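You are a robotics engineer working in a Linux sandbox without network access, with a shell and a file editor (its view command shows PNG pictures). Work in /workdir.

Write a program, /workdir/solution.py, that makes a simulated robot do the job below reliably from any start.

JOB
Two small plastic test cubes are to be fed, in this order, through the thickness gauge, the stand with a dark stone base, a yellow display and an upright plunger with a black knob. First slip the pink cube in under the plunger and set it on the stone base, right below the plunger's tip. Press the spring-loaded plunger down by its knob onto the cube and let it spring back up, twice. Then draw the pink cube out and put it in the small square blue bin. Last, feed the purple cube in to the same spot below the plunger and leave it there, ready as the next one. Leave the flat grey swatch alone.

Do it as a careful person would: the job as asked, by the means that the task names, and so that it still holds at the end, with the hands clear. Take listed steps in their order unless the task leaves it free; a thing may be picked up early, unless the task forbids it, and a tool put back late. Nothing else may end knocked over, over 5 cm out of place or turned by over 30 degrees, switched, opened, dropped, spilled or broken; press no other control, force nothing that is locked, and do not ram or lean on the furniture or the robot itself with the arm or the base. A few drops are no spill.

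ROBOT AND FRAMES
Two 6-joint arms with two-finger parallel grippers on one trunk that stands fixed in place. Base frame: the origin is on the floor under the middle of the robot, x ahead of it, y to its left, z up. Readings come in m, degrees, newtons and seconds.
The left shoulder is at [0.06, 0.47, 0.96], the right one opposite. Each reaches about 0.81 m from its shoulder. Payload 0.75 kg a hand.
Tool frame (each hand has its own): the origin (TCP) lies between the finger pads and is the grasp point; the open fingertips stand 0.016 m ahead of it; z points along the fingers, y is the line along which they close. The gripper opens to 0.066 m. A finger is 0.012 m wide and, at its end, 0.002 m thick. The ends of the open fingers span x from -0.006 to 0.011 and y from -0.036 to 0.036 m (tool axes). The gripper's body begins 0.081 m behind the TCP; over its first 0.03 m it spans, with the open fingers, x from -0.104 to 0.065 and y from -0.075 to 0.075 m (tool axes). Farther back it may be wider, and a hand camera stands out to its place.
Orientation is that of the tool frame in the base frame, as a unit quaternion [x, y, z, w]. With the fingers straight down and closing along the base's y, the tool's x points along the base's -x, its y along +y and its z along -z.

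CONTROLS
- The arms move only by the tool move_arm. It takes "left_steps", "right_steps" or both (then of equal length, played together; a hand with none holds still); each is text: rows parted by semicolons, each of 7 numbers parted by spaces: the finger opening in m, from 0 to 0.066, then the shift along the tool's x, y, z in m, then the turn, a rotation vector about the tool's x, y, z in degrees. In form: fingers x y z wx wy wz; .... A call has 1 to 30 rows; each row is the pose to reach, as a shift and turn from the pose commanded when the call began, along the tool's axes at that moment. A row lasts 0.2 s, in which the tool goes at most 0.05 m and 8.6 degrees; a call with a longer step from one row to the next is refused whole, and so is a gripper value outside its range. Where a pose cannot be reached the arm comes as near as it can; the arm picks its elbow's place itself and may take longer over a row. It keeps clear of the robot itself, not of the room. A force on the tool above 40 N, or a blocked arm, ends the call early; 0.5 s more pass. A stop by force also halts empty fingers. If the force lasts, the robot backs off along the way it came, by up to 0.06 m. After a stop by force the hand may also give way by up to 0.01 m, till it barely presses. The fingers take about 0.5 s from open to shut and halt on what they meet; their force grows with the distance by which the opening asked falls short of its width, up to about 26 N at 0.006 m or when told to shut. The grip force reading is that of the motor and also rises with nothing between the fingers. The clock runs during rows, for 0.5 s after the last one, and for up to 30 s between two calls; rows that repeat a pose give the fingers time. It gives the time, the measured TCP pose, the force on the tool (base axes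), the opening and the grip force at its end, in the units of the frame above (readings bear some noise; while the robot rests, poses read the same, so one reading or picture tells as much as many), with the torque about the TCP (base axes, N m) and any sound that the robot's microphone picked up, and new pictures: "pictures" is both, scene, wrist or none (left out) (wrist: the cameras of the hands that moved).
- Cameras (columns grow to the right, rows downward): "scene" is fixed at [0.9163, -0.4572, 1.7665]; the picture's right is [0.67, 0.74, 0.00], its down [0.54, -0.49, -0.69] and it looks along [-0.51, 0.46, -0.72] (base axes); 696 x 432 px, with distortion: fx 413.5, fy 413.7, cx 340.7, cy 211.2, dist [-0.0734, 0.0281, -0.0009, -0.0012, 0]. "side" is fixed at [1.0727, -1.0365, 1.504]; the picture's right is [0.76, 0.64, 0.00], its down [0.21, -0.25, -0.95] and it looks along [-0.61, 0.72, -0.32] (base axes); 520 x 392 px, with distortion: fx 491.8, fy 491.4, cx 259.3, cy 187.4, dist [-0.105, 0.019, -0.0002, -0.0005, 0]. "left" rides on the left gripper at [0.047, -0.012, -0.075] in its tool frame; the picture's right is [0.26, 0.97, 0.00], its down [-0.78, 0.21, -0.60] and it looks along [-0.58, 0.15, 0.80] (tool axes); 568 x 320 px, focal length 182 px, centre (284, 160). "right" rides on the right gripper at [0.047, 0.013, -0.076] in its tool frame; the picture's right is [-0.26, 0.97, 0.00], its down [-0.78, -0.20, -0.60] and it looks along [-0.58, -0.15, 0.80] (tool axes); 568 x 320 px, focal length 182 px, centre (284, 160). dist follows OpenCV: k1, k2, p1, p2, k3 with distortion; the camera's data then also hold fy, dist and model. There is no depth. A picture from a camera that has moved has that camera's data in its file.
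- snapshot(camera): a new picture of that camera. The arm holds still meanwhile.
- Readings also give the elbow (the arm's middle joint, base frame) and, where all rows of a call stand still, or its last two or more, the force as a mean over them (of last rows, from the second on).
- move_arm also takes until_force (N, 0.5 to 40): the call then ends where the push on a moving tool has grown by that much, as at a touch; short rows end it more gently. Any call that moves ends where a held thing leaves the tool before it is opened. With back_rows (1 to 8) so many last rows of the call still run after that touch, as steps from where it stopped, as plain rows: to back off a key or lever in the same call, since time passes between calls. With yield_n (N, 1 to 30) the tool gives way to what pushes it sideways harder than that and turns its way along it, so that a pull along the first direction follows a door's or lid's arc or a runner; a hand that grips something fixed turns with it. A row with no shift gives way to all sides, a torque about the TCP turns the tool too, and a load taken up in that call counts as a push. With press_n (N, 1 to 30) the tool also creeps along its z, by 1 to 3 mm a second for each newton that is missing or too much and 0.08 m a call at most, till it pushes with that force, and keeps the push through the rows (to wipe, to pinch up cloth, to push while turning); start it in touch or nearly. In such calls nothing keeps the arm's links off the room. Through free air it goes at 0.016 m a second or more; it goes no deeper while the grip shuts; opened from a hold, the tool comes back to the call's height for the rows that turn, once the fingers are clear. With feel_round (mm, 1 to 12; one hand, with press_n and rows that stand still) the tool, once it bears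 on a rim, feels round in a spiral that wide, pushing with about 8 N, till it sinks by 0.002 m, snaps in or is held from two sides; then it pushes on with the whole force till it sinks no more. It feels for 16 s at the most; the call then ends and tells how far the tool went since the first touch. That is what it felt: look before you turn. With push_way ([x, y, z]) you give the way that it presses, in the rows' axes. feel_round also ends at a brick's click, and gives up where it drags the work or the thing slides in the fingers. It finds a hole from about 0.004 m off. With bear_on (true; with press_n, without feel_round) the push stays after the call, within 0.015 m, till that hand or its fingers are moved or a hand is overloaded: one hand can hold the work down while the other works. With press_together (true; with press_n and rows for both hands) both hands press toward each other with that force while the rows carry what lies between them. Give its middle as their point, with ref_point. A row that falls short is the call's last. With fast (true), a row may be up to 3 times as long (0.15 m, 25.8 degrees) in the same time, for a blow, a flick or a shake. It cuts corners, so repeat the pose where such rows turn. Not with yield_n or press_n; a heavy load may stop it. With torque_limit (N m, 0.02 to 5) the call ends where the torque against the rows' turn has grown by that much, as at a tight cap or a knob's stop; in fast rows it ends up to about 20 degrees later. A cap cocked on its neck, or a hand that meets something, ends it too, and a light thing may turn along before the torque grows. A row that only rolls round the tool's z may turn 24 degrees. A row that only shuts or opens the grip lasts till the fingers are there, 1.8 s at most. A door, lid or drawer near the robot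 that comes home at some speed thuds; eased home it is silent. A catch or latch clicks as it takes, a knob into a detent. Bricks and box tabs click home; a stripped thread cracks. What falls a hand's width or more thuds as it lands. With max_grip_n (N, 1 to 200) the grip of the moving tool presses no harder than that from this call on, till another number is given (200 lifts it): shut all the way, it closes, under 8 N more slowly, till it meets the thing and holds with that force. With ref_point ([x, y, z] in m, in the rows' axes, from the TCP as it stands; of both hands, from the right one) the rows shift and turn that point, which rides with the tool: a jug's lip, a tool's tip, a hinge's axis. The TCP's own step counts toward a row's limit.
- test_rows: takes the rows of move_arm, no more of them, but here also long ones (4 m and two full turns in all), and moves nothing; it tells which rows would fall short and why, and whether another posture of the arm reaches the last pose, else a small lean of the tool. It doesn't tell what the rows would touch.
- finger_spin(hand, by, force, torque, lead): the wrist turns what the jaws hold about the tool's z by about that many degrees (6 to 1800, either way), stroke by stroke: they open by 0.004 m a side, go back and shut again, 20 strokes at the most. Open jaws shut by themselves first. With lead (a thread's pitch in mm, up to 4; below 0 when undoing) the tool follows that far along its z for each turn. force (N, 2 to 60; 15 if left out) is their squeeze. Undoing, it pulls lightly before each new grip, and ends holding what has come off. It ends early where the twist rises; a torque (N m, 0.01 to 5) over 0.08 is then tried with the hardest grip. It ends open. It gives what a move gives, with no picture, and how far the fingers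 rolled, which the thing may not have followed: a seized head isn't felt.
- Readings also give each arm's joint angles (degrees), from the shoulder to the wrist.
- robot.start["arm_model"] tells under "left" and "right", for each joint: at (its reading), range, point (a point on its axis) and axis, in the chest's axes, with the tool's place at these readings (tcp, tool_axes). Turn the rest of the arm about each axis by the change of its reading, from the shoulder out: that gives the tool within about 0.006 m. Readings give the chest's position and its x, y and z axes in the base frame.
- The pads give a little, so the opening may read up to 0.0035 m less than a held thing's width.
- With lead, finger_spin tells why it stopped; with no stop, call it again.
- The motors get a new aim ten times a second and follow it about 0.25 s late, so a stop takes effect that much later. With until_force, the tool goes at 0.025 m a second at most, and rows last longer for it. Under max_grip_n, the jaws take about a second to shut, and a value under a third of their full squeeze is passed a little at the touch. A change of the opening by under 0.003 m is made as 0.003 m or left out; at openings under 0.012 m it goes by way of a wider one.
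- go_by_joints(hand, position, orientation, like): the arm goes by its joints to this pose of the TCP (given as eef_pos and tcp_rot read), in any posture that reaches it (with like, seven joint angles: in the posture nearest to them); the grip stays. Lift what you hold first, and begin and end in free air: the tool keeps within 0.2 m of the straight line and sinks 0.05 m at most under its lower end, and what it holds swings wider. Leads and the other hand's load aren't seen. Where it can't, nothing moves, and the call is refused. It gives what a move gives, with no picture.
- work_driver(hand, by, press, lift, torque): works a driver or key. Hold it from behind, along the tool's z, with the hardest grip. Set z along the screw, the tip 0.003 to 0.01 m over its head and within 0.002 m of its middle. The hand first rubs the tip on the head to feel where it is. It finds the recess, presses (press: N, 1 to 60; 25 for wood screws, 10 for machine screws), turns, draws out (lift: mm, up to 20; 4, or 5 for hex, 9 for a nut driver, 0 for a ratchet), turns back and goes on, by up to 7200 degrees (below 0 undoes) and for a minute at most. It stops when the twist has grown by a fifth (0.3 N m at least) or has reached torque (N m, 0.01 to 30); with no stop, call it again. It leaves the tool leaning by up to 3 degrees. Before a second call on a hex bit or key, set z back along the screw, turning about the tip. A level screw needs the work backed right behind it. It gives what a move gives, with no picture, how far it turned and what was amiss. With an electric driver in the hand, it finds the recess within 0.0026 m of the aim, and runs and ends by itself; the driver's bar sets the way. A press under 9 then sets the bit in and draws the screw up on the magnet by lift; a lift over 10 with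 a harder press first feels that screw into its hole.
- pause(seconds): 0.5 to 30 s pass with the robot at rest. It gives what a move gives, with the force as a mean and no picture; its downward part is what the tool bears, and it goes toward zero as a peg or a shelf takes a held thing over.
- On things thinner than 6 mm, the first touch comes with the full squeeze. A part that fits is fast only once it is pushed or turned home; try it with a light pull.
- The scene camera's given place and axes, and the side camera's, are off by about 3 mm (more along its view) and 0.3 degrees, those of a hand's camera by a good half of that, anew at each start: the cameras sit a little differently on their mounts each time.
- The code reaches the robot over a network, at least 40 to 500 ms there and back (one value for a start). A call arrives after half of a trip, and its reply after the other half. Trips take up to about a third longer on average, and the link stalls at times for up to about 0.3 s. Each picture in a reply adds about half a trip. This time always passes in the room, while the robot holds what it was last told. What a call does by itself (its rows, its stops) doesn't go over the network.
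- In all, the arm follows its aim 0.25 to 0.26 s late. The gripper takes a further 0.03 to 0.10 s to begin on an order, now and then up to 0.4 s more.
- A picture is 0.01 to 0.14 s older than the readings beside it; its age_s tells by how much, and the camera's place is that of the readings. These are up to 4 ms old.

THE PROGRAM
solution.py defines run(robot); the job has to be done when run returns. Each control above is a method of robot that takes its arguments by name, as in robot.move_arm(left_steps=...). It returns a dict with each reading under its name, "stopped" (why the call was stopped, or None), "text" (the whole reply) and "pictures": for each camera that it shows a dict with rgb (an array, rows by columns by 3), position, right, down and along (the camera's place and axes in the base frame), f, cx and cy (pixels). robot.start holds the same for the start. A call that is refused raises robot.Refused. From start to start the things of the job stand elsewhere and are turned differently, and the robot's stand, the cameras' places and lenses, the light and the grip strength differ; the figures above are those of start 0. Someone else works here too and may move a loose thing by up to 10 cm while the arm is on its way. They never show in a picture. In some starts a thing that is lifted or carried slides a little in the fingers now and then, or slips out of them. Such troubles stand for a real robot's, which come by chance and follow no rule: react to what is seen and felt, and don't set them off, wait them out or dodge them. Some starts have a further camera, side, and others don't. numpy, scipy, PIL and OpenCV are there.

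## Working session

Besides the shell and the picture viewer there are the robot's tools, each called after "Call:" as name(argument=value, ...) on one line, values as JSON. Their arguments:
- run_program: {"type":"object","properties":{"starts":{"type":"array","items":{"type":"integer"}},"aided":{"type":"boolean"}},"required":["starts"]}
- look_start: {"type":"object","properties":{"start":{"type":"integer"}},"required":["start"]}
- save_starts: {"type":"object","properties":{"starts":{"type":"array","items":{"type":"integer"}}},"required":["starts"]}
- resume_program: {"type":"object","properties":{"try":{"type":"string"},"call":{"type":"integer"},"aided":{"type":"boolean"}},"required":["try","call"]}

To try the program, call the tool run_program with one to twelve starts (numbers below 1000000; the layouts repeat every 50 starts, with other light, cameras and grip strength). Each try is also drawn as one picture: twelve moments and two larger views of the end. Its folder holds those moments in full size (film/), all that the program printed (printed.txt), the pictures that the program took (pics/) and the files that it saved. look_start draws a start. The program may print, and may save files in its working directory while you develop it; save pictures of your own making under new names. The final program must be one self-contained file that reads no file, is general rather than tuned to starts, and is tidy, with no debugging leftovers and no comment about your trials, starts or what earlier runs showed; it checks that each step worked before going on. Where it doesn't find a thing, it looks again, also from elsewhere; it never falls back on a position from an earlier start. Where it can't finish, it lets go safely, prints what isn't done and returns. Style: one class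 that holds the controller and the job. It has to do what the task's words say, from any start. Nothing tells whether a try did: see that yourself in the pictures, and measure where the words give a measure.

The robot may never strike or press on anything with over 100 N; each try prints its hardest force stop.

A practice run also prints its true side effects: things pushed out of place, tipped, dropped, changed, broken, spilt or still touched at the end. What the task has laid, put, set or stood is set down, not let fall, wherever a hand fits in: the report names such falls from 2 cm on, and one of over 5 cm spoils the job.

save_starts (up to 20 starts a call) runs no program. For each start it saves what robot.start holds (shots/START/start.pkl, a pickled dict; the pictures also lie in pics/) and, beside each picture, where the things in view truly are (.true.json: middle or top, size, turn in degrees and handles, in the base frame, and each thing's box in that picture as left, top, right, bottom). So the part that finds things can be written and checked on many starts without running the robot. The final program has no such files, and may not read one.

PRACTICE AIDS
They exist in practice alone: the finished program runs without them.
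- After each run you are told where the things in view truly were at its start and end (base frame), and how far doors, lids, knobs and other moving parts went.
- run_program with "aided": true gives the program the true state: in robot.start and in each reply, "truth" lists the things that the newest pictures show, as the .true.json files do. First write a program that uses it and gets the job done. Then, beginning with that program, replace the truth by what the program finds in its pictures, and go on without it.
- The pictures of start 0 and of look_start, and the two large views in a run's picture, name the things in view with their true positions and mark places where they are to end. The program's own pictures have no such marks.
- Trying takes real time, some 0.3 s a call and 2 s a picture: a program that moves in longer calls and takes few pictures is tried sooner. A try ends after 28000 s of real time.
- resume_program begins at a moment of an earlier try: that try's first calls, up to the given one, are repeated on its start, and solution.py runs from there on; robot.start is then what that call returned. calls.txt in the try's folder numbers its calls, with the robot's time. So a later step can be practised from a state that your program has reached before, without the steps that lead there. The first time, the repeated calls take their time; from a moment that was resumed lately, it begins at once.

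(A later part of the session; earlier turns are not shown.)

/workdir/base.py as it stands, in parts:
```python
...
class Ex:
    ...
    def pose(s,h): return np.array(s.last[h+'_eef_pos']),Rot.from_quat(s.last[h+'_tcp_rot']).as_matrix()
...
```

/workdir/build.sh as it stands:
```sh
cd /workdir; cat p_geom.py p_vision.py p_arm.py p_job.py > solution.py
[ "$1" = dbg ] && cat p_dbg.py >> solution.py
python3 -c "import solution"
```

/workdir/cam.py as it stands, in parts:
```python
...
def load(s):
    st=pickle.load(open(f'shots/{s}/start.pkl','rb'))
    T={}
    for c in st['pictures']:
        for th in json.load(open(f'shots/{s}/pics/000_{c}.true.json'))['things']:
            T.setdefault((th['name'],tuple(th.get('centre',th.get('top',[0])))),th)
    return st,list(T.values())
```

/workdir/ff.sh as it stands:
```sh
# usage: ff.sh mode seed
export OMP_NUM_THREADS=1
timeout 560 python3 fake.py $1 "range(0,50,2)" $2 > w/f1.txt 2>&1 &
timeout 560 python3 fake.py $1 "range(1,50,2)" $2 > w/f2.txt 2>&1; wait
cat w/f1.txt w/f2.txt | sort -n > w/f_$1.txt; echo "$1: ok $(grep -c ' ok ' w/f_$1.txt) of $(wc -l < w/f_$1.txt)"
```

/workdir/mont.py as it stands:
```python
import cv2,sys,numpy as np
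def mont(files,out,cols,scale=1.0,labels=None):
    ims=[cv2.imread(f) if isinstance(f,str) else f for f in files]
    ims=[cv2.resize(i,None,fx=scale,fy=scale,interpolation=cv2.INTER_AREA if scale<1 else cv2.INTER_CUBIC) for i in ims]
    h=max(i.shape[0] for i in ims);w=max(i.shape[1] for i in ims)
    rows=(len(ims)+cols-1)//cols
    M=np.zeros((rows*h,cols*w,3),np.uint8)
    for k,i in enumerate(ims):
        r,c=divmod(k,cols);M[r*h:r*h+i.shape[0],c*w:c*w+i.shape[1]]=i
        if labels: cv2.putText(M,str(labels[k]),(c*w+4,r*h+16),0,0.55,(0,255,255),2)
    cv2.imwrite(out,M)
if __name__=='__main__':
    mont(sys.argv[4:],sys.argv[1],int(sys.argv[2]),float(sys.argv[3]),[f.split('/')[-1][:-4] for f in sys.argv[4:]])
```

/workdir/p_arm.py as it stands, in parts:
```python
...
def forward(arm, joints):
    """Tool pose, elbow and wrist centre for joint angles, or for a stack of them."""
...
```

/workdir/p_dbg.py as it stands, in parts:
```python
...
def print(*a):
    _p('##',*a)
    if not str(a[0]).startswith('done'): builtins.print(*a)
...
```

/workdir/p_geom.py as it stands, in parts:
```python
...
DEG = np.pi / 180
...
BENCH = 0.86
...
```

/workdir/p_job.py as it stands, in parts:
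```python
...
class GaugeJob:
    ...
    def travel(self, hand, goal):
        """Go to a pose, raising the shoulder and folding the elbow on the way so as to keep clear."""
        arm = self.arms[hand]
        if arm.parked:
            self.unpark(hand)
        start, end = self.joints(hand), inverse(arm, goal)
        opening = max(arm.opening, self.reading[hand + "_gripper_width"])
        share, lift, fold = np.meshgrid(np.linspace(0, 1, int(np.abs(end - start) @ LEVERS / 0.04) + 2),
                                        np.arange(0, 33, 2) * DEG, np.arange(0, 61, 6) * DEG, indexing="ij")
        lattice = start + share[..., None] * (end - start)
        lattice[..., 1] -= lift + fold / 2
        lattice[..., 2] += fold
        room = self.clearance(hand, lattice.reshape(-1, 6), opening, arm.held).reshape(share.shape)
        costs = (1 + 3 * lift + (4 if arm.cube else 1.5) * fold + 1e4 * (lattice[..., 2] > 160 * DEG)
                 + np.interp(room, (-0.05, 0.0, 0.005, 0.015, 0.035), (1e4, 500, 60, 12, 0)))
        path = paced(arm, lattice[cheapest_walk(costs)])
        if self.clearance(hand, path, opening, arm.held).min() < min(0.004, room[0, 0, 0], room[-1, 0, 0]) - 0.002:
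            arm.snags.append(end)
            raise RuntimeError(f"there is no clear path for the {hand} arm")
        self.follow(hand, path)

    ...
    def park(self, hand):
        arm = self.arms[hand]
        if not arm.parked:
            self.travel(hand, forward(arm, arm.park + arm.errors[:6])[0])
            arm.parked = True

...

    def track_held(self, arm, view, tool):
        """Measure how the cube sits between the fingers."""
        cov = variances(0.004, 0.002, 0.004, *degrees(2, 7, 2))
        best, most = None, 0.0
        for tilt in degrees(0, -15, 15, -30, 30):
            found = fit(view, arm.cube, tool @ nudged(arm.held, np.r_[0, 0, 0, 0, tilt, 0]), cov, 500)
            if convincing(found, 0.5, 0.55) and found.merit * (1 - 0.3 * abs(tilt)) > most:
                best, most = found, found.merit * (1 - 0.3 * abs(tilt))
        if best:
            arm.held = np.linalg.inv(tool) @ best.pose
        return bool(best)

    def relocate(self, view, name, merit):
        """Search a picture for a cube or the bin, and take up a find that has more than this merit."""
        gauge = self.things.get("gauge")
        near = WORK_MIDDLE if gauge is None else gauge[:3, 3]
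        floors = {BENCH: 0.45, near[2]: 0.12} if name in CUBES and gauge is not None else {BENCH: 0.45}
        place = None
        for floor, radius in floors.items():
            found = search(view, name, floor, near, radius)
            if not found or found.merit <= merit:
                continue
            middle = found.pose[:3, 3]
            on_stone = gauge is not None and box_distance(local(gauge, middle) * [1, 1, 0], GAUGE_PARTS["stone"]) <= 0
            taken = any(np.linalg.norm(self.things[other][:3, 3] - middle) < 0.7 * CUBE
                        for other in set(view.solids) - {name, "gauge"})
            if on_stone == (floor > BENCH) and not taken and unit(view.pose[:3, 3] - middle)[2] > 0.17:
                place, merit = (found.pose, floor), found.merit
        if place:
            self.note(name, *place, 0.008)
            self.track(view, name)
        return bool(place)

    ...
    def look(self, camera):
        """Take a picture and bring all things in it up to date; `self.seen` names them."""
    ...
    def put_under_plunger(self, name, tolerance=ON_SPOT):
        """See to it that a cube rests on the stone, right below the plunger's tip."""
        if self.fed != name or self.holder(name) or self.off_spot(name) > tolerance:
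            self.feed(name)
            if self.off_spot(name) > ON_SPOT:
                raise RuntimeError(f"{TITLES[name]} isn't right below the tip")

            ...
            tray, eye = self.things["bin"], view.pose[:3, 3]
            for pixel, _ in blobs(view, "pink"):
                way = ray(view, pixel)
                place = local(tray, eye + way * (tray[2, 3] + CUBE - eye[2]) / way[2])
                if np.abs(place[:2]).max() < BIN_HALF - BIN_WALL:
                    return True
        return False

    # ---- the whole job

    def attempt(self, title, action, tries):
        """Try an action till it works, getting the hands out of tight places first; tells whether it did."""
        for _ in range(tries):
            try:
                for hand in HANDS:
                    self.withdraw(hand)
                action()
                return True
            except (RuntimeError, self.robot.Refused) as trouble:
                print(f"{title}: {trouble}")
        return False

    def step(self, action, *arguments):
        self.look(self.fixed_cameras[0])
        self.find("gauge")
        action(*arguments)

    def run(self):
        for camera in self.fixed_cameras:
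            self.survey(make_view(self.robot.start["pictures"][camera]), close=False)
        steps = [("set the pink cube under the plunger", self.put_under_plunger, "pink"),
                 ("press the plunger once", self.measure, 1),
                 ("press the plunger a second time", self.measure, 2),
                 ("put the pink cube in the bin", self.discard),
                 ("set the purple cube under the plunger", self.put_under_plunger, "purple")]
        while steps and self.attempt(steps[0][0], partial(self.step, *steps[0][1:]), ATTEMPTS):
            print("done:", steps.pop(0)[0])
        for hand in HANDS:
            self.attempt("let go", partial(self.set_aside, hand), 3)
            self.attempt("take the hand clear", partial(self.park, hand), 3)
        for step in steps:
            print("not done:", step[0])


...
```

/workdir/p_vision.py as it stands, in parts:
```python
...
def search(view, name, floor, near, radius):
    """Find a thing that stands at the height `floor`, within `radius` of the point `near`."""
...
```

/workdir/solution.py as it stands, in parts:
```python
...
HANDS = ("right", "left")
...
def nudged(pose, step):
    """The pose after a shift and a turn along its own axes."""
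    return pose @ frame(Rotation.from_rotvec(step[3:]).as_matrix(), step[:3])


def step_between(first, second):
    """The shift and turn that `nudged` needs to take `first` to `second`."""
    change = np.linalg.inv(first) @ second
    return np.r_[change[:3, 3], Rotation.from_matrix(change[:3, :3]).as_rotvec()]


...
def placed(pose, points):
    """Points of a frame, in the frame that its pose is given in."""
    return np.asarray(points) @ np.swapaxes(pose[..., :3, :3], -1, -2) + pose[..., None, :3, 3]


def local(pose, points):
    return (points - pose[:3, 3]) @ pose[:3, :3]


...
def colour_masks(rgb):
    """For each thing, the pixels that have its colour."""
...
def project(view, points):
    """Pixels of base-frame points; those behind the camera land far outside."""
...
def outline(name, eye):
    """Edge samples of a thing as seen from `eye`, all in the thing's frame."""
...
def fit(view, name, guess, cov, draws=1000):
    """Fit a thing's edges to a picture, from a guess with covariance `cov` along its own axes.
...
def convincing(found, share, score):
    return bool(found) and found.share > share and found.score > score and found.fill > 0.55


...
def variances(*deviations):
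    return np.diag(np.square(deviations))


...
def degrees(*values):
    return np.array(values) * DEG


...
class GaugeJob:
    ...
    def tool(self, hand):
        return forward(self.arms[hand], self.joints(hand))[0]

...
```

Call:
run_program(starts=[2,4,5,6])

```text
start 2: the program ran to its end; ended at 260 s after 137 calls; force stops 0; side effects: none; picture: runs/009_start2/film.png
truly, at the start (base frame, m): calibration cube middle [0.349, 0.023, 0.87], turned 25.0 degrees; thickness gauge anvil top [0.469, 0.059, 0.891], turned -45.0 degrees; thickness gauge plunger middle [0.466, 0.056, 1.077], slid to -0.0 (shut 0.0, open 0.055); printed tray middle [0.57, -0.065, 0.882], turned 90.0 degrees; calibration cube middle [0.381, -0.079, 0.87], turned -150.0 degrees; cable clip middle [0.423, 0.541, 1.346], turned 8.0 degrees; filament dryer lid middle [0.48, 0.438, 1.008], turned to -0.0 degrees (shut 0.0, open 100.0); cable clip middle [0.425, 0.585, 1.346], turned 9.0 degrees; cable clip middle [0.471, 0.542, 1.346], turned -18.0 degrees; hardware cabinet clips drawer middle [0.45, 0.588, 1.353], slid to 0.0 (shut 0.0, open 0.129); calibration cube middle [0.531, 0.535, 1.349], turned 3.0 degrees; filament dryer middle [0.48, 0.44, 0.907], turned 0.0 degrees; hardware cabinet belts drawer middle [0.45, 0.588, 1.425], slid to 0.0 (shut 0.0, open 0.129); dryer heat dial middle [0.398, 0.296, 0.9], turned to 0.0 degrees (shut 0.0, open 120.0); calibration cube middle [0.563, 0.537, 1.349], turned -6.0 degrees; filament dryer start button middle [0.468, 0.304, 0.905], slid to -0.0 (shut 0.0, open 0.005)
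truly, at the end (base frame, m): calibration cube middle [0.547, -0.069, 0.874], turned -170.0 degrees; thickness gauge anvil top [0.469, 0.059, 0.891], turned -45.0 degrees; thickness gauge plunger middle [0.466, 0.056, 1.077], slid to -0.0 (shut 0.0, open 0.055); printed tray middle [0.57, -0.065, 0.882], turned 90.0 degrees; calibration cube middle [0.468, 0.056, 0.901], turned 164.0 degrees; cable clip middle [0.423, 0.541, 1.346], turned 8.0 degrees; filament dryer lid middle [0.48, 0.438, 1.008], turned to -0.0 degrees (shut 0.0, open 100.0); cable clip middle [0.425, 0.585, 1.346], turned 9.0 degrees; cable clip middle [0.471, 0.542, 1.346], turned -18.0 degrees; hardware cabinet clips drawer middle [0.45, 0.588, 1.353], slid to 0.0 (shut 0.0, open 0.129); calibration cube middle [0.531, 0.535, 1.349], turned 3.0 degrees; filament dryer middle [0.48, 0.44, 0.907], turned 0.0 degrees; hardware cabinet belts drawer middle [0.45, 0.588, 1.425], slid to 0.0 (shut 0.0, open 0.129); dryer heat dial middle [0.398, 0.296, 0.9], turned to 0.0 degrees (shut 0.0, open 120.0); calibration cube middle [0.563, 0.537, 1.349], turned -6.0 degrees; filament dryer start button middle [0.468, 0.304, 0.905], slid to -0.0 (shut 0.0, open 0.005)
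truly, parts that move: thickness gauge plunger slides from 0 (shut) to 55 (open) mm: -0 at the start, -0 to 35.6 on the way, -0 at the end; filament dryer lid turns from 0 (shut) to 100 (open) degrees: -0 at the start, -0 to -0 on the way, -0 at the end; hardware cabinet clips drawer slides from 0 (shut) to 129 (open) mm: 0 at the start, 0 to 0 on the way, 0 at the end; hardware cabinet belts drawer slides from 0 (shut) to 129 (open) mm: 0 at the start, 0 to 0 on the way, 0 at the end; dryer heat dial turns from 0 (shut) to 120 (open) degrees: 0 at the start, 0 to 0 on the way, 0 at the end; filament dryer start button slides from 0 (shut) to 5 (open) mm: -0 at the start, -0 to -0 on the way, -0 at the end; thickness gauge zero button slides from 0 (shut) to 5 (open) mm: -0 at the start, -0 to -0 on the way, -0 at the end

start 4: the program ran to its end; ended at 295 s after 146 calls; force stops 0; side effects: none; picture: runs/009_start4/film.png
truly, at the start (base frame, m): calibration cube middle [0.387, 0.009, 0.87], turned -21.0 degrees; thickness gauge anvil top [0.469, 0.109, 0.891], turned -45.0 degrees; thickness gauge plunger middle [0.466, 0.106, 1.077], slid to -0.0 (shut 0.0, open 0.055); printed tray middle [0.644, 0.064, 0.882], turned 148.0 degrees; calibration cube middle [0.455, -0.041, 0.87], turned -9.0 degrees; filament dryer lid middle [0.48, 0.488, 1.008], turned to -0.0 degrees (shut 0.0, open 100.0); cable clip middle [0.423, 0.591, 1.346], turned 8.0 degrees; cable clip middle [0.471, 0.592, 1.346], turned -18.0 degrees; hardware cabinet clips drawer middle [0.45, 0.638, 1.353], slid to 0.0 (shut 0.0, open 0.129); dryer heat dial middle [0.398, 0.346, 0.9], turned to 0.0 degrees (shut 0.0, open 120.0); filament dryer middle [0.48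, 0.49, 0.907], turned 0.0 degrees; calibration cube middle [0.531, 0.585, 1.349], turned 3.0 degrees; filament dryer start button middle [0.468, 0.354, 0.905], slid to -0.0 (shut 0.0, open 0.005); calibration cube middle [0.563, 0.587, 1.349], turned -6.0 degrees; hardware cabinet belts drawer middle [0.45, 0.638, 1.425], slid to 0.0 (shut 0.0, open 0.129); hardware cabinet cubes drawer middle [0.565, 0.638, 1.353], slid to 0.0 (shut 0.0, open 0.129)
truly, at the end (base frame, m): calibration cube middle [0.635, 0.086, 0.874], turned 125.0 degrees; thickness gauge anvil top [0.469, 0.109, 0.891], turned -45.0 degrees; thickness gauge plunger middle [0.466, 0.106, 1.077], slid to -0.0 (shut 0.0, open 0.055); printed tray middle [0.644, 0.064, 0.882], turned 148.0 degrees; calibration cube middle [0.468, 0.109, 0.901], turned 29.0 degrees; filament dryer lid middle [0.48, 0.488, 1.008], turned to -0.0 degrees (shut 0.0, open 100.0); dryer heat dial middle [0.398, 0.346, 0.9], turned to 0.0 degrees (shut 0.0, open 120.0); cable clip middle [0.423, 0.591, 1.346], turned 8.0 degrees; filament dryer start button middle [0.468, 0.354, 0.905], slid to -0.0 (shut 0.0, open 0.005); cable clip middle [0.471, 0.592, 1.346], turned -18.0 degrees; filament dryer middle [0.48, 0.49, 0.907], turned 0.0 degrees; hardware cabinet clips drawer middle [0.45, 0.638, 1.353], slid to 0.0 (shut 0.0, open 0.129); colour swatch middle [0.34, 0.2, 0.862], turned 90.0 degrees; shop rag middle [0.441, 0.255, 0.863], its own corners [[0.506, 0.19, 0.861], [0.507, 0.197, 0.862], [0.503, 0.196, 0.862], [0.496, 0.192, 0.863]], 26% lying open; calibration cube middle [0.531, 0.585, 1.349], turned 3.0 degrees; thickness gauge zero button middle [0.439, 0.079, 1.012], slid to -0.0 (shut 0.0, open 0.005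)
truly, parts that move: thickness gauge plunger slides from 0 (shut) to 55 (open) mm: -0 at the start, -0 to 35.7 on the way, -0 at the end; filament dryer lid turns from 0 (shut) to 100 (open) degrees: -0 at the start, -0 to -0 on the way, -0 at the end; hardware cabinet clips drawer slides from 0 (shut) to 129 (open) mm: 0 at the start, 0 to 0 on the way, 0 at the end; dryer heat dial turns from 0 (shut) to 120 (open) degrees: 0 at the start, 0 to 0 on the way, 0 at the end; filament dryer start button slides from 0 (shut) to 5 (open) mm: -0 at the start, -0 to -0 on the way, -0 at the end; hardware cabinet belts drawer slides from 0 (shut) to 129 (open) mm: 0 at the start, 0 to 0 on the way, 0 at the end; hardware cabinet cubes drawer slides from 0 (shut) to 129 (open) mm: 0 at the start, 0 to 0 on the way, 0 at the end; thickness gauge zero button slides from 0 (shut) to 5 (open) mm: -0 at the start, -0 to -0 on the way, -0 at the end

start 5: the program ran to its end; ended at 289 s after 155 calls; force stops 0; side effects: none; picture: runs/009_start5/film.png
truly, at the start (base frame, m): calibration cube middle [0.368, -0.061, 0.87], turned -101.0 degrees; thickness gauge anvil top [0.469, 0.059, 0.891], turned -45.0 degrees; thickness gauge plunger middle [0.466, 0.056, 1.077], slid to -0.0 (shut 0.0, open 0.055); printed tray middle [0.645, 0.017, 0.882], turned -66.0 degrees; calibration cube middle [0.454, -0.093, 0.87], turned 54.0 degrees; cable clip middle [0.423, 0.541, 1.346], turned 8.0 degrees; filament dryer lid middle [0.48, 0.438, 1.008], turned to -0.0 degrees (shut 0.0, open 100.0); cable clip middle [0.471, 0.542, 1.346], turned -18.0 degrees; hardware cabinet clips drawer middle [0.45, 0.588, 1.353], slid to 0.0 (shut 0.0, open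 0.129); calibration cube middle [0.531, 0.535, 1.349], turned 3.0 degrees; filament dryer middle [0.48, 0.44, 0.907], turned 0.0 degrees; dryer heat dial middle [0.398, 0.296, 0.9], turned to 0.0 degrees (shut 0.0, open 120.0); hardware cabinet belts drawer middle [0.45, 0.588, 1.425], slid to 0.0 (shut 0.0, open 0.129); calibration cube middle [0.563, 0.537, 1.349], turned -6.0 degrees; filament dryer start button middle [0.468, 0.304, 0.905], slid to -0.0 (shut 0.0, open 0.005); hardware cabinet cubes drawer middle [0.565, 0.588, 1.353], slid to 0.0 (shut 0.0, open 0.129)
truly, at the end (base frame, m): calibration cube middle [0.65, 0.006, 0.874], turned -22.0 degrees; thickness gauge anvil top [0.469, 0.059, 0.891], turned -45.0 degrees; thickness gauge plunger middle [0.466, 0.056, 1.077], slid to -0.0 (shut 0.0, open 0.055); printed tray middle [0.645, 0.017, 0.882], turned -66.0 degrees; calibration cube middle [0.47, 0.06, 0.901], turned 126.0 degrees; filament dryer lid middle [0.48, 0.438, 1.008], turned to -0.0 degrees (shut 0.0, open 100.0); cable clip middle [0.423, 0.541, 1.346], turned 8.0 degrees; cable clip middle [0.471, 0.542, 1.346], turned -18.0 degrees; hardware cabinet clips drawer middle [0.45, 0.588, 1.353], slid to 0.0 (shut 0.0, open 0.129); calibration cube middle [0.531, 0.535, 1.349], turned 3.0 degrees; filament dryer middle [0.48, 0.44, 0.907], turned 0.0 degrees; dryer heat dial middle [0.398, 0.296, 0.9], turned to 0.0 degrees (shut 0.0, open 120.0); hardware cabinet belts drawer middle [0.45, 0.588, 1.425], slid to 0.0 (shut 0.0, open 0.129); calibration cube middle [0.563, 0.537, 1.349], turned -6.0 degrees; filament dryer start button middle [0.468, 0.304, 0.905], slid to -0.0 (shut 0.0, open 0.005); hardware cabinet cubes drawer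 middle [0.565, 0.588, 1.353], slid to 0.0 (shut 0.0, open 0.129)
truly, parts that move: thickness gauge plunger slides from 0 (shut) to 55 (open) mm: -0 at the start, -0 to 35.7 on the way, -0 at the end; filament dryer lid turns from 0 (shut) to 100 (open) degrees: -0 at the start, -0 to -0 on the way, -0 at the end; hardware cabinet clips drawer slides from 0 (shut) to 129 (open) mm: 0 at the start, 0 to 0 on the way, 0 at the end; dryer heat dial turns from 0 (shut) to 120 (open) degrees: 0 at the start, 0 to 0 on the way, 0 at the end; hardware cabinet belts drawer slides from 0 (shut) to 129 (open) mm: 0 at the start, 0 to 0 on the way, 0 at the end; filament dryer start button slides from 0 (shut) to 5 (open) mm: -0 at the start, -0 to -0 on the way, -0 at the end; hardware cabinet cubes drawer slides from 0 (shut) to 129 (open) mm: 0 at the start, 0 to 0 on the way, 0 at the end; thickness gauge zero button slides from 0 (shut) to 5 (open) mm: -0 at the start, -0 to -0 on the way, -0 at the end

start 6: the program ran to its end; ended at 277 s after 148 calls; force stops 0; side effects: none; picture: runs/009_start6/film.png
truly, at the start (base frame, m): calibration cube middle [0.366, 0.013, 0.87], turned -124.0 degrees; thickness gauge anvil top [0.515, -0.007, 0.891], turned -90.0 degrees; thickness gauge plunger middle [0.511, -0.007, 1.077], slid to -0.0 (shut 0.0, open 0.055); printed tray middle [0.604, -0.215, 0.882], turned -19.0 degrees; calibration cube middle [0.371, -0.049, 0.87], turned 66.0 degrees
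truly, at the end (base frame, m): calibration cube middle [0.593, -0.211, 0.874], turned -25.0 degrees; thickness gauge anvil top [0.515, -0.007, 0.891], turned -90.0 degrees; thickness gauge plunger middle [0.511, -0.007, 1.077], slid to -0.0 (shut 0.0, open 0.055); printed tray middle [0.604, -0.215, 0.882], turned -19.0 degrees; calibration cube middle [0.513, -0.006, 0.901], turned 85.0 degrees; colour swatch middle [0.488, 0.148, 0.862], turned 45.0 degrees
truly, parts that move: thickness gauge plunger slides from 0 (shut) to 55 (open) mm: -0 at the start, -0 to 35.6 on the way, -0 at the end; thickness gauge zero button slides from 0 (shut) to 5 (open) mm: -0 at the start, -0 to -0 on the way, -0 at the end; dryer heat dial turns from 0 (shut) to 120 (open) degrees: 0 at the start, 0 to 0 on the way, 0 at the end; filament dryer start button slides from 0 (shut) to 5 (open) mm: -0 at the start, -0 to -0 on the way, -0 at the end; filament dryer lid turns from 0 (shut) to 100 (open) degrees: -0 at the start, -0 to -0 on the way, -0 at the end; ultrasonic timer dial turns from 0 (shut) to 60 (open) degrees: 0 at the start, 0 to 0 on the way, 0 at the end; ultrasonic cleaner start button slides from 0 (shut) to 5 (open) mm: -0 at the start, -0 to -0 on the way, -0 at the end
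```

```bash
cd /workdir && cat > sm.py <<'E'
import sys,re,glob,numpy as np
for d in sorted(glob.glob(f'runs/{sys.argv[1]}_start*'),key=lambda s:int(s.split('start')[1])):
    L=open(d+'/dbg.txt').read().split('\n'); o=[]; last={}; F=0; t='0'; held=None
    for l in L:
        m=re.match(r'\[(\d+)\]',l)
        if m: t=m.group(1)
        m=re.search(r' F \[(.*?)\]',l)
        if m: F=max(F,np.linalg.norm(eval(m.group(1))))
        if ' look ' in l:
            h=re.search(r'held \[(.*?)\] p(-?\d+)',l)
            if h:
                v=np.array(eval(h.group(1))); 
                if held is not None and (np.linalg.norm(v-held[0])>2.5 or abs(int(h.group(2))-held[1])>6): o.append(f'slide{(v-held[0]).round().tolist()}/{int(h.group(2))-held[1]}@{t}')
                held=(v,int(h.group(2))); last['H']=1
            for n,p in re.findall(r'(pink|purple|bin|gauge) \[(.*?)\]',l):
                p=np.array(eval(p))
                if n in last and np.linalg.norm(p-last[n])>15 and not (n!='bin' and n!='gauge' and last.get('H')): o.append(f'MOVED-{n}{(p-last[n]).round().astype(int).tolist()}@{t}')
                last[n]=p
            if not h and 'scene' not in l and 'side' not in l and last.get('H') and held is not None and 'w 0.01' not in prev: last.pop('H'); held=None
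            if 'LOST' in l: o.append('LOST'+re.search(r"LOST \{(.*?)\}",l).group(1)+'@'+t)
        if ' w 0.' in l: prev=l
        if l.startswith('## off_spot'): o.append(l.split()[2][:2]+l.split()[3])
        elif l.startswith('## done'): o.append('|')
        elif l.startswith('##'): o.append('<'+l[3:].split(': ',1)[-1][:45]+'@'+t+'>')
        elif 'TEXT' in l: o.append('TEXT@'+t)
        elif 'bin_way' in l: lift=re.search(r"\('(\w)\w+', ([\d.]+)",l)
    print(d.split('/')[1],f'F{F:.0f}',lift and lift.groups(),' '.join(o))
E
python3 sm.py 009
```

```text
009_start2 F28 ('r', '13.1') pi1.7 | pi1.4 | pi1.8 | | pu2.3 |
009_start4 F33 ('l', '30.4') pi0.9 | pi1.0 | pi1.2 | | slide[1.0, 0.0, 1.0]/9@261 slide[-2.0, -0.0, 0.0]/-9@264 pu1.1 |
009_start5 F28 ('r', '41.3') pi0.7 | pi1.3 | pi1.1 | slide[3.0, -0.0, 1.0]/3@197 | slide[4.0, 0.0, -4.0]/19@252 slide[-5.0, 0.0, 5.0]/-19@255 pu1.1 |
009_start6 F26 ('r', '10.9') pi4.0 | pi4.0 | pi4.2 | slide[3.0, -1.0, 1.0]/13@202 | slide[0.0, -0.0, 2.0]/8@244 pu2.1 |
```

```bash
cd /workdir && cat > hc.py <<'E'
import sys,pickle,cv2,numpy as np
from types import SimpleNamespace
import solution as S
from mont import mont
ims=[];names=[]
for a in sys.argv[2:]:
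    r,t=a.split(':'); L=[e for e in pickle.load(open(f'runs/{r}/log.pkl','rb')) if e['cam'] in S.HANDS and e['held']]
    for t in t.split(','):
        e=L[int(np.argmin([abs(e['t']-float(t)) for e in L]))]; v=SimpleNamespace(pose=e['pose'],lens=e['lens'],dist=e['dist'])
        n,p=e['held']; c=S.project(v,p[:3,3][None])[0].astype(int); k=4; x0,y0=c[0]-40,c[1]-40
        im=cv2.resize(e['rgb'][y0:y0+80,x0:x0+80,::-1].copy(),None,fx=k,fy=k,interpolation=cv2.INTER_CUBIC)
        for x,y in S.project(v,S.placed(p,S.outline(n,S.local(p,v.pose[:3,3]))[0])): cv2.circle(im,(int((x-x0+.5)*k),int((y-y0+.5)*k)),1,(0,255,0) if n in e['seen'] else (0,0,255),-1)
        ims.append(im); names.append(f"{r[-7:]} {e['t']:.0f}")
mont(ims,sys.argv[1],4,1.0,names)
E
grep -o "^\[[0-9]*\]\|held [^p]*p-*[0-9]*" runs/009_start5/dbg.txt | grep -B1 held | grep -v '^--' | paste - - | tail -5;  grep -o "^\[[0-9]*\]\|held [^p]*p-*[0-9]*" runs/009_start6/dbg.txt | grep -B1 held | grep -v '^--' | paste - - ; python3 hc.py w/a.png 009_start5:243,248,252,255 009_start6:40,50,190,198,202,236,244,250
```

```text
[202]	held [7.5, -0.0, 9.1] p-20
[240]	held [5.0, 0.0, 7.5] p-40
[248]	held [4.9, -0.2, 7.9] p-39
[252]	held [9.2, 0.0, 3.4] p-20
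[255]	held [4.4, 0.0, 8.3] p-39
[37]	held [4.6, -1.4, 6.9] p-46
[47]	held [5.0, -1.2, 6.9] p-44
[50]	held [5.3, -1.4, 6.9] p-44
[55]	held [4.9, -1.4, 7.7] p-44
[195]	held [4.7, 1.2, 8.2] p-33
[202]	held [7.8, 0.6, 9.2] p-20
[205]	held [7.6, 0.5, 9.6] p-19
[241]	held [3.5, 0.6, 8.0] p-43
[244]	held [3.7, 0.3, 9.9] p-35
[247]	held [3.7, 0.2, 9.9] p-34
[250]	held [3.3, 0.2, 10.8] p-35
```

View /workdir/w/a.png

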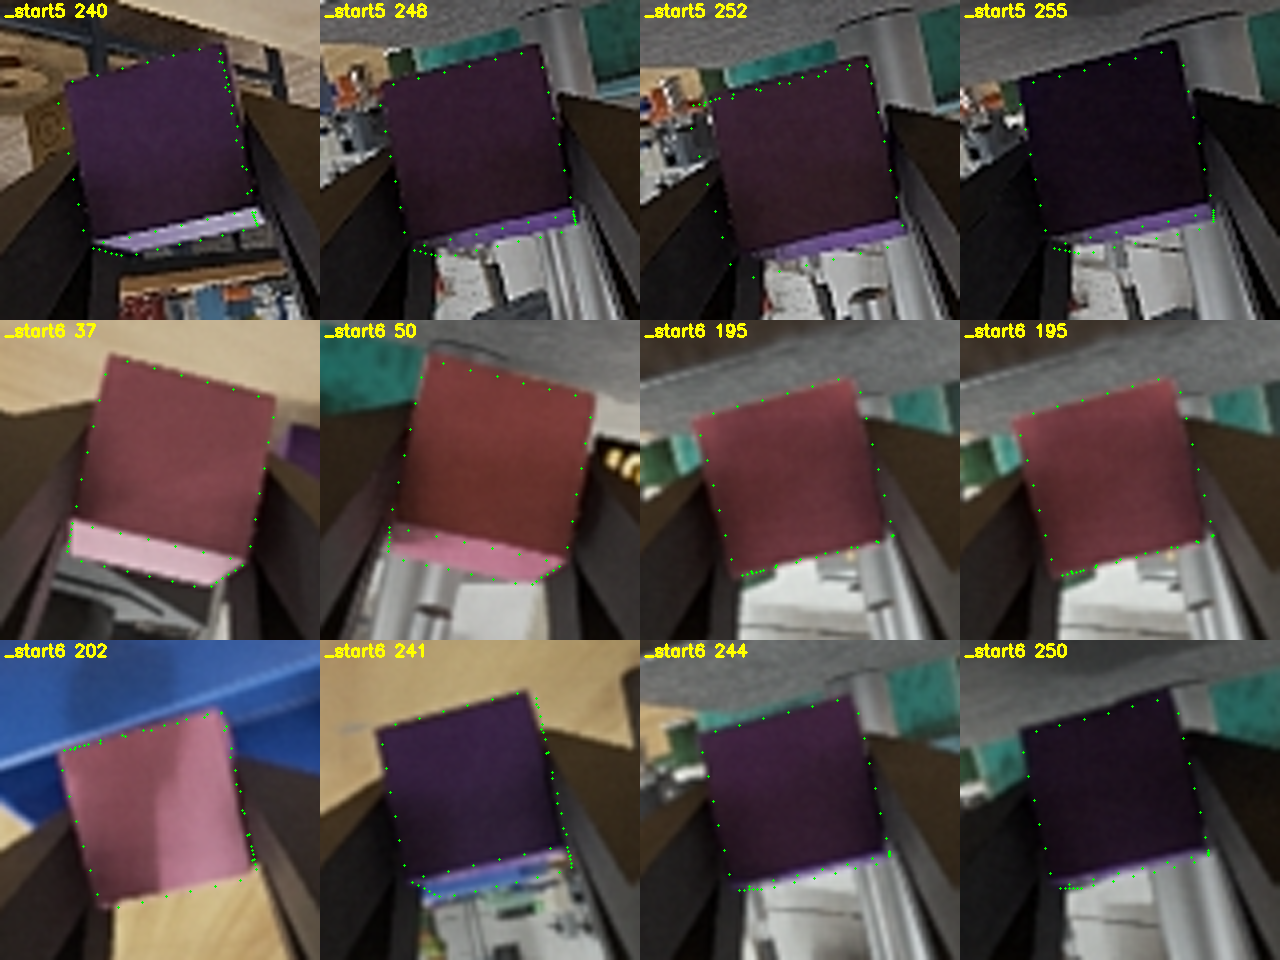

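```bash
cd /workdir && cat > w/hf.py <<'E'
import sys; sys.path.insert(0,'.')
import pickle,glob,numpy as np
from solution import *
rng=np.random.default_rng(1)
def mk(e):
    rgb=e['rgb'].astype(np.float32)
    return SimpleNamespace(pose=e['pose'],lens=e['lens'],dist=e['dist'],rgb=rgb,masks=colour_masks(rgb),blind=np.zeros(rgb.shape[:2],np.uint8),solids={})
def cands(view,name,tool,held):
    snug,slid=variances(0.0015,0.0012,0.0015,*degrees(2,2.5,2)),variances(0.004,0.002,0.004,*degrees(2,7,2)); out=[]
    for tilt,cov in [(0,snug)]+[(t,slid) for t in degrees(0,-15,15,-30,30)]:
        f=fit(view,name,tool@nudged(held,np.r_[0,0,0,0,tilt,0]),cov,500)
        out.append((f.merit*(1-.3*abs(tilt)),np.linalg.inv(tool)@f.pose,f.score) if convincing(f,.5,.55) else (0,held,0))
    return out
R=[]
for d in sorted(glob.glob('runs/00[89]_start*'))[int(sys.argv[1])::2]:
    L=[e for e in pickle.load(open(d+'/log.pkl','rb')) if e['cam'] in HANDS]; seqs=[[]]
    for e in L:
        if e['held']: seqs[-1].append(e)
        elif seqs[-1]: seqs.append([])
    for q in seqs:
        if len(q)<3: continue
        H=[np.linalg.inv(e['tool'])@e['held'][1] for e in q]
        ref=nudged(H[0],np.median([step_between(H[0],h) for h in H],axis=0))
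        for e in q:
            v=mk(e)
            for kind in (0,1):
                a=rng.uniform(0,7); r=rng.uniform(.003,.008)
                p=rng.normal(size=6)*[.001,.0007,.001,.01,.025,.01] if kind==0 else np.r_[r*np.cos(a),0,r*np.sin(a),0,rng.uniform(-.4,.4),0]
                R.append((kind,[(m,step_between(ref,h),s) for m,h,s in cands(v,e['held'][0],e['tool'],nudged(ref,p))]))
pickle.dump(R,open(f'w/hf{sys.argv[1]}.pkl','wb'))
E
export OMP_NUM_THREADS=1; python3 w/hf.py 0 & python3 w/hf.py 1; wait; python3 - <<'E'
import pickle,numpy as np
R=pickle.load(open('w/hf0.pkl','rb'))+pickle.load(open('w/hf1.pkl','rb'))
for trust in (0,1,1.1,1.2,1.35,1.6):
    o=f'{trust}'
    for kind in (0,1):
        E=[];nf=0
        for k,c in R:
            if k!=kind: continue
            m=[x[0] for x in c]; m[0]*=trust; b=c[int(np.argmax(m))]; nf+=max(m)==0
            E.append((np.linalg.norm(b[1][:3])*1000,abs(np.degrees(b[1][4]))))
        E=np.array(E); o+=f' | n{len(E)} none{nf} med {np.median(E[:,0]):.1f} >2mm {(E[:,0]>2).sum()} >3.5mm {(E[:,0]>3.5).sum()} >8deg {(E[:,1]>8).sum()}'
    print(o)
E
```

```text
0 | n94 none2 med 1.0 >2mm 4 >3.5mm 1 >8deg 5 | n94 none1 med 1.2 >2mm 13 >3.5mm 3 >8deg 15
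1 | n94 none2 med 0.9 >2mm 4 >3.5mm 1 >8deg 5 | n94 none1 med 1.3 >2mm 16 >3.5mm 3 >8deg 16
1.1 | n94 none2 med 1.0 >2mm 4 >3.5mm 1 >8deg 2 | n94 none1 med 1.3 >2mm 19 >3.5mm 3 >8deg 17
1.2 | n94 none2 med 1.0 >2mm 4 >3.5mm 1 >8deg 1 | n94 none1 med 1.3 >2mm 21 >3.5mm 4 >8deg 18
1.35 | n94 none2 med 1.0 >2mm 4 >3.5mm 1 >8deg 1 | n94 none1 med 1.3 >2mm 25 >3.5mm 5 >8deg 19
1.6 | n94 none2 med 1.0 >2mm 4 >3.5mm 1 >8deg 1 | n94 none1 med 1.5 >2mm 31 >3.5mm 6 >8deg 24
```

```bash
cd /workdir && python3 - <<'E'
def sub(f,a,b,n=1):
    s=open(f).read(); assert s.count(a)>=1,(f,a); open(f,'w').write(s.replace(a,b) if n==0 else s.replace(a,b,n))
J='p_job.py'
s=open(J).read()
a=s.index('    def track_held('); b=s.index('    def relocate(')
s=s[:a]+'''    def track_held(self, arm, view, tool):
        """Measure how the cube sits between the fingers; it takes a clearly better fit to believe in a slide."""
        snug = variances(0.0015, 0.0012, 0.0015, *degrees(2, 2.5, 2))
        slid = variances(0.004, 0.002, 0.004, *degrees(2, 7, 2))
        guesses = [(0.0, snug, 1.2)] + [(tilt, slid, 1 - 0.3 * abs(tilt)) for tilt in degrees(0, -15, 15, -30, 30)]
        best, most = None, 0.0
        for tilt, cov, trust in guesses:
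            found = fit(view, arm.cube, tool @ nudged(arm.held, np.r_[0, 0, 0, 0, tilt, 0]), cov, 500)
            if convincing(found, 0.5, 0.55) and trust * found.merit > most:
                best, most = found, trust * found.merit
        if best:
            arm.held = np.linalg.inv(tool) @ best.pose
        return bool(best)

'''+s[b:]
open(J,'w').write(s)
sub(J,'''        costs = (1 + 3 * lift + (4 if arm.cube else 1.5) * fold + 1e4 * (lattice[..., 2] > 160 * DEG)
                 + np.interp(room, (-0.05, 0.0, 0.005, 0.015, 0.035), (1e4, 500, 60, 12, 0)))
''','''        costs = (1 + 3 * lift + 1.5 * fold + 1e4 * (lattice[..., 2] > 160 * DEG)
                 + np.interp(room, (-0.05, 0.0, 0.005, 0.015, 0.035), (1e4, 500, 60, 12, 0)))
        if arm.cube:  # carry it low and over the bench, in case it slips
            x, _, z = np.moveaxis(forward(arm, lattice)[0][..., :3, 3], -1, 0)
            costs += 20 * (z - BENCH).clip(0) + 200 * (min(x[0, 0, 0], x[-1, 0, 0]) - x).clip(0)
''')
sub(J,'''    # ---- the whole job
''','''    # ---- the whole job

    def leave_ready(self):
        """Put the purple cube under the plunger, take the hands clear and see that it has stayed there."""
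        self.put_under_plunger("purple")
        before = self.things["purple"]
        for hand in HANDS:
            self.park(hand)
        for camera in self.fixed_cameras:
            self.look(camera)
        if np.linalg.norm((self.things["purple"] - before)[:3, 3]) > 0.012:
            raise RuntimeError("the purple cube has been moved")
''')
sub(J,'self.put_under_plunger, "purple")]','self.leave_ready)]')
E
sh build.sh dbg; sh ff.sh slip 1; grep -E "FAIL|room-|el[23]" w/f_slip.txt | cut -c1-250;  grep -o " x0[0-9.]*" w/f_slip.txt | sort | uniq -c | head -4; cut -d'|' -f2 w/f_slip.txt | sort | uniq -c
```

```text
slip: ok 50 of 50
      1  x0.30
      1  x0.31
      5  x0.33
      9  x0.34
      9  
     41  ['slipped']
```

Call:
run_program(starts=[7,8,9,10,11,13])

```text
start 7: the program ran to its end; ended at 284 s after 144 calls; force stops 0; side effects: none; picture: runs/010_start7/film.png
truly, at the start (base frame, m): calibration cube middle [0.431, 0.193, 0.87], turned -145.0 degrees; thickness gauge anvil top [0.515, 0.134, 0.891], turned -90.0 degrees; thickness gauge plunger middle [0.511, 0.134, 1.077], slid to -0.0 (shut 0.0, open 0.055); printed tray middle [0.595, -0.034, 0.882], turned -35.0 degrees; calibration cube middle [0.396, 0.085, 0.87], turned 141.0 degrees; colour swatch middle [0.488, 0.29, 0.862], turned 45.0 degrees; thickness gauge zero button middle [0.473, 0.134, 1.012], slid to -0.0 (shut 0.0, open 0.005); dryer heat dial middle [0.632, 0.352, 0.9], turned to 0.0 degrees (shut 0.0, open 120.0)
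truly, at the end (base frame, m): calibration cube middle [0.598, -0.03, 0.874], turned 141.0 degrees; thickness gauge anvil top [0.515, 0.134, 0.891], turned -90.0 degrees; thickness gauge plunger middle [0.511, 0.134, 1.077], slid to -0.0 (shut 0.0, open 0.055); printed tray middle [0.595, -0.034, 0.882], turned -35.0 degrees; calibration cube middle [0.514, 0.135, 0.901], turned 125.0 degrees; thickness gauge zero button middle [0.473, 0.134, 1.012], slid to -0.0 (shut 0.0, open 0.005); colour swatch middle [0.488, 0.29, 0.862], turned 45.0 degrees; thickness gauge middle [0.533, 0.134, 0.972], turned -90.0 degrees; dryer heat dial middle [0.632, 0.352, 0.9], turned to 0.0 degrees (shut 0.0, open 120.0)
truly, parts that move: thickness gauge plunger slides from 0 (shut) to 55 (open) mm: -0 at the start, -0 to 35.7 on the way, -0 at the end; thickness gauge zero button slides from 0 (shut) to 5 (open) mm: -0 at the start, -0 to -0 on the way, -0 at the end; dryer heat dial turns from 0 (shut) to 120 (open) degrees: 0 at the start, 0 to 0 on the way, 0 at the end; filament dryer start button slides from 0 (shut) to 5 (open) mm: -0 at the start, -0 to -0 on the way, -0 at the end; filament dryer lid turns from 0 (shut) to 100 (open) degrees: -0 at the start, -0 to -0 on the way, -0 at the end; ultrasonic timer dial turns from 0 (shut) to 60 (open) degrees: 0 at the start, 0 to 0 on the way, 0 at the end; ultrasonic cleaner start button slides from 0 (shut) to 5 (open) mm: -0 at the start, -0 to -0 on the way, -0 at the end

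start 8: the program ran to its end; ended at 208 s after 137 calls; force stops 0; side effects: none; picture: runs/010_start8/film.png
truly, at the start (base frame, m): calibration cube middle [0.415, 0.03, 0.87], turned 47.0 degrees; thickness gauge anvil top [0.515, -0.007, 0.891], turned -90.0 degrees; thickness gauge plunger middle [0.511, -0.007, 1.077], slid to -0.0 (shut 0.0, open 0.055); printed tray middle [0.629, -0.186, 0.882], turned 83.0 degrees; calibration cube middle [0.396, -0.037, 0.87], turned -94.0 degrees
truly, at the end (base frame, m): calibration cube middle [0.64, -0.18, 0.874], turned -55.0 degrees; thickness gauge anvil top [0.515, -0.007, 0.891], turned -90.0 degrees; thickness gauge plunger middle [0.511, -0.007, 1.077], slid to -0.0 (shut 0.0, open 0.055); printed tray middle [0.629, -0.186, 0.882], turned 83.0 degrees; calibration cube middle [0.513, -0.009, 0.901], turned -105.0 degrees
truly, parts that move: thickness gauge plunger slides from 0 (shut) to 55 (open) mm: -0 at the start, -0 to 35.6 on the way, -0 at the end; thickness gauge zero button slides from 0 (shut) to 5 (open) mm: -0 at the start, -0 to -0 on the way, -0 at the end; filament dryer start button slides from 0 (shut) to 5 (open) mm: -0 at the start, -0 to -0 on the way, -0 at the end; dryer heat dial turns from 0 (shut) to 120 (open) degrees: 0 at the start, 0 to 0 on the way, 0 at the end; filament dryer lid turns from 0 (shut) to 100 (open) degrees: -0 at the start, -0 to -0 on the way, -0 at the end; ultrasonic timer dial turns from 0 (shut) to 60 (open) degrees: 0 at the start, 0 to 0 on the way, 0 at the end; ultrasonic cleaner start button slides from 0 (shut) to 5 (open) mm: -0 at the start, -0 to -0 on the way, -0 at the end

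start 9: the program ran to its end; ended at 209 s after 133 calls; force stops 0; side effects: none; picture: runs/010_start9/film.png
truly, at the start (base frame, m): calibration cube middle [0.408, 0.052, 0.87], turned 11.0 degrees; thickness gauge anvil top [0.515, -0.007, 0.891], turned -90.0 degrees; thickness gauge plunger middle [0.511, -0.007, 1.077], slid to -0.0 (shut 0.0, open 0.055); printed tray middle [0.566, -0.212, 0.882], turned 129.0 degrees; calibration cube middle [0.327, -0.057, 0.87], turned -133.0 degrees
truly, at the end (base frame, m): calibration cube middle [0.57, -0.206, 0.874], turned 25.0 degrees; thickness gauge anvil top [0.515, -0.007, 0.891], turned -90.0 degrees; thickness gauge plunger middle [0.511, -0.007, 1.077], slid to -0.0 (shut 0.0, open 0.055); printed tray middle [0.566, -0.212, 0.882], turned 129.0 degrees; calibration cube middle [0.514, -0.007, 0.901], turned 88.0 degrees
truly, parts that move: thickness gauge plunger slides from 0 (shut) to 55 (open) mm: -0 at the start, -0 to 35.6 on the way, -0 at the end; thickness gauge zero button slides from 0 (shut) to 5 (open) mm: -0 at the start, -0 to -0 on the way, -0 at the end; filament dryer start button slides from 0 (shut) to 5 (open) mm: -0 at the start, -0 to -0 on the way, -0 at the end; dryer heat dial turns from 0 (shut) to 120 (open) degrees: 0 at the start, 0 to 0 on the way, 0 at the end; filament dryer lid turns from 0 (shut) to 100 (open) degrees: -0 at the start, -0 to -0 on the way, -0 at the end; ultrasonic timer dial turns from 0 (shut) to 60 (open) degrees: 0 at the start, 0 to 0 on the way, 0 at the end; ultrasonic cleaner start button slides from 0 (shut) to 5 (open) mm: -0 at the start, -0 to -0 on the way, -0 at the end

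start 10: the program ran to its end; ended at 206 s after 139 calls; force stops 0; side effects: none; picture: runs/010_start10/film.png
truly, at the start (base frame, m): calibration cube middle [0.361, -0.036, 0.87], turned -28.0 degrees; thickness gauge anvil top [0.469, 0.109, 0.891], turned -45.0 degrees; thickness gauge plunger middle [0.466, 0.106, 1.077], slid to -0.0 (shut 0.0, open 0.055); printed tray middle [0.594, -0.039, 0.882], turned -88.0 degrees; calibration cube middle [0.401, 0.003, 0.87], turned 116.0 degrees; filament dryer lid middle [0.48, 0.488, 1.008], turned to -0.0 degrees (shut 0.0, open 100.0); cable clip middle [0.423, 0.591, 1.346], turned 8.0 degrees; cable clip middle [0.425, 0.635, 1.346], turned 9.0 degrees; cable clip middle [0.471, 0.592, 1.346], turned -18.0 degrees; hardware cabinet clips drawer middle [0.45, 0.638, 1.353], slid to 0.0 (shut 0.0, open 0.129); dryer heat dial middle [0.398, 0.346, 0.9], turned to 0.0 degrees (shut 0.0, open 120.0); filament dryer middle [0.48, 0.49, 0.907], turned 0.0 degrees; calibration cube middle [0.531, 0.585, 1.349], turned 3.0 degrees; filament dryer start button middle [0.468, 0.354, 0.905], slid to -0.0 (shut 0.0, open 0.005); calibration cube middle [0.563, 0.587, 1.349], turned -6.0 degrees; hardware cabinet belts drawer middle [0.45, 0.638, 1.425], slid to 0.0 (shut 0.0, open 0.129)
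truly, at the end (base frame, m): calibration cube middle [0.594, -0.035, 0.874], turned 28.0 degrees; thickness gauge anvil top [0.469, 0.109, 0.891], turned -45.0 degrees; thickness gauge plunger middle [0.466, 0.106, 1.077], slid to -0.0 (shut 0.0, open 0.055); printed tray middle [0.594, -0.039, 0.882], turned -88.0 degrees; calibration cube middle [0.47, 0.108, 0.901], turned 124.0 degrees; filament dryer lid middle [0.48, 0.488, 1.008], turned to -0.0 degrees (shut 0.0, open 100.0); cable clip middle [0.423, 0.591, 1.346], turned 8.0 degrees; cable clip middle [0.425, 0.635, 1.346], turned 9.0 degrees; cable clip middle [0.471, 0.592, 1.346], turned -18.0 degrees; hardware cabinet clips drawer middle [0.45, 0.638, 1.353], slid to 0.0 (shut 0.0, open 0.129); dryer heat dial middle [0.398, 0.346, 0.9], turned to 0.0 degrees (shut 0.0, open 120.0); filament dryer middle [0.48, 0.49, 0.907], turned 0.0 degrees; calibration cube middle [0.531, 0.585, 1.349], turned 3.0 degrees; filament dryer start button middle [0.468, 0.354, 0.905], slid to -0.0 (shut 0.0, open 0.005); calibration cube middle [0.563, 0.587, 1.349], turned -6.0 degrees; hardware cabinet belts drawer middle [0.45, 0.638, 1.425], slid to 0.0 (shut 0.0, open 0.129)
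truly, parts that move: thickness gauge plunger slides from 0 (shut) to 55 (open) mm: -0 at the start, -0 to 35.5 on the way, -0 at the end; filament dryer lid turns from 0 (shut) to 100 (open) degrees: -0 at the start, -0 to -0 on the way, -0 at the end; hardware cabinet clips drawer slides from 0 (shut) to 129 (open) mm: 0 at the start, 0 to 0 on the way, 0 at the end; dryer heat dial turns from 0 (shut) to 120 (open) degrees: 0 at the start, 0 to 0 on the way, 0 at the end; filament dryer start button slides from 0 (shut) to 5 (open) mm: -0 at the start, -0 to -0 on the way, -0 at the end; hardware cabinet belts drawer slides from 0 (shut) to 129 (open) mm: 0 at the start, 0 to 0 on the way, 0 at the end; thickness gauge zero button slides from 0 (shut) to 5 (open) mm: -0 at the start, -0 to -0 on the way, -0 at the end

start 11: the program ran to its end; ended at 262 s after 148 calls; force stops 0; side effects: none; picture: runs/010_start11/film.png
truly, at the start (base frame, m): calibration cube middle [0.339, -0.011, 0.87], turned 142.0 degrees; thickness gauge anvil top [0.515, -0.007, 0.891], turned -90.0 degrees; thickness gauge plunger middle [0.511, -0.007, 1.077], slid to -0.0 (shut 0.0, open 0.055); printed tray middle [0.618, -0.24, 0.882], turned -79.0 degrees; calibration cube middle [0.372, -0.065, 0.87], turned 40.0 degrees
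truly, at the end (base frame, m): calibration cube middle [0.62, -0.245, 0.874], turned -85.0 degrees; thickness gauge anvil top [0.515, -0.007, 0.891], turned -90.0 degrees; thickness gauge plunger middle [0.511, -0.007, 1.077], slid to -0.0 (shut 0.0, open 0.055); printed tray middle [0.618, -0.241, 0.882], turned -79.0 degrees; calibration cube middle [0.515, -0.008, 0.901], turned -90.0 degrees; colour swatch middle [0.488, 0.148, 0.862], turned 45.0 degrees
truly, parts that move: thickness gauge plunger slides from 0 (shut) to 55 (open) mm: -0 at the start, -0 to 35.6 on the way, -0 at the end; thickness gauge zero button slides from 0 (shut) to 5 (open) mm: -0 at the start, -0 to -0 on the way, -0 at the end; dryer heat dial turns from 0 (shut) to 120 (open) degrees: 0 at the start, 0 to 0 on the way, 0 at the end; filament dryer start button slides from 0 (shut) to 5 (open) mm: -0 at the start, -0 to -0 on the way, -0 at the end; filament dryer lid turns from 0 (shut) to 100 (open) degrees: -0 at the start, -0 to -0 on the way, -0 at the end; ultrasonic timer dial turns from 0 (shut) to 60 (open) degrees: 0 at the start, 0 to 0 on the way, 0 at the end; ultrasonic cleaner start button slides from 0 (shut) to 5 (open) mm: -0 at the start, -0 to -0 on the way, -0 at the end

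start 13: the program ran to its end; ended at 250 s after 157 calls; force stops 0; side effects: none; picture: runs/010_start13/film.png
truly, at the start (base frame, m): calibration cube middle [0.415, 0.067, 0.87], turned -70.0 degrees; thickness gauge anvil top [0.515, -0.007, 0.891], turned -90.0 degrees; thickness gauge plunger middle [0.511, -0.007, 1.077], slid to -0.0 (shut 0.0, open 0.055); printed tray middle [0.625, -0.188, 0.882], turned 159.0 degrees; calibration cube middle [0.395, 0.016, 0.87], turned 172.0 degrees
truly, at the end (base frame, m): calibration cube middle [0.623, -0.194, 0.874], turned -115.0 degrees; thickness gauge anvil top [0.515, -0.007, 0.891], turned -90.0 degrees; thickness gauge plunger middle [0.511, -0.007, 1.077], slid to -0.0 (shut 0.0, open 0.055); printed tray middle [0.625, -0.188, 0.882], turned 159.0 degrees; calibration cube middle [0.514, -0.008, 0.901], turned 170.0 degrees; colour swatch middle [0.488, 0.148, 0.862], turned 45.0 degrees
truly, parts that move: thickness gauge plunger slides from 0 (shut) to 55 (open) mm: -0 at the start, -0 to 35.6 on the way, -0 at the end; dryer heat dial turns from 0 (shut) to 120 (open) degrees: 0 at the start, 0 to 0 on the way, 0 at the end; filament dryer start button slides from 0 (shut) to 5 (open) mm: -0 at the start, -0 to -0 on the way, -0 at the end; filament dryer lid turns from 0 (shut) to 100 (open) degrees: -0 at the start, -0 to -0 on the way, -0 at the end; thickness gauge zero button slides from 0 (shut) to 5 (open) mm: -0 at the start, -0 to -0 on the way, -0 at the end; ultrasonic timer dial turns from 0 (shut) to 60 (open) degrees: 0 at the start, 0 to 0 on the way, 0 at the end; ultrasonic cleaner start button slides from 0 (shut) to 5 (open) mm: -0 at the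 start, -0 to -0 on the way, -0 at the end
```

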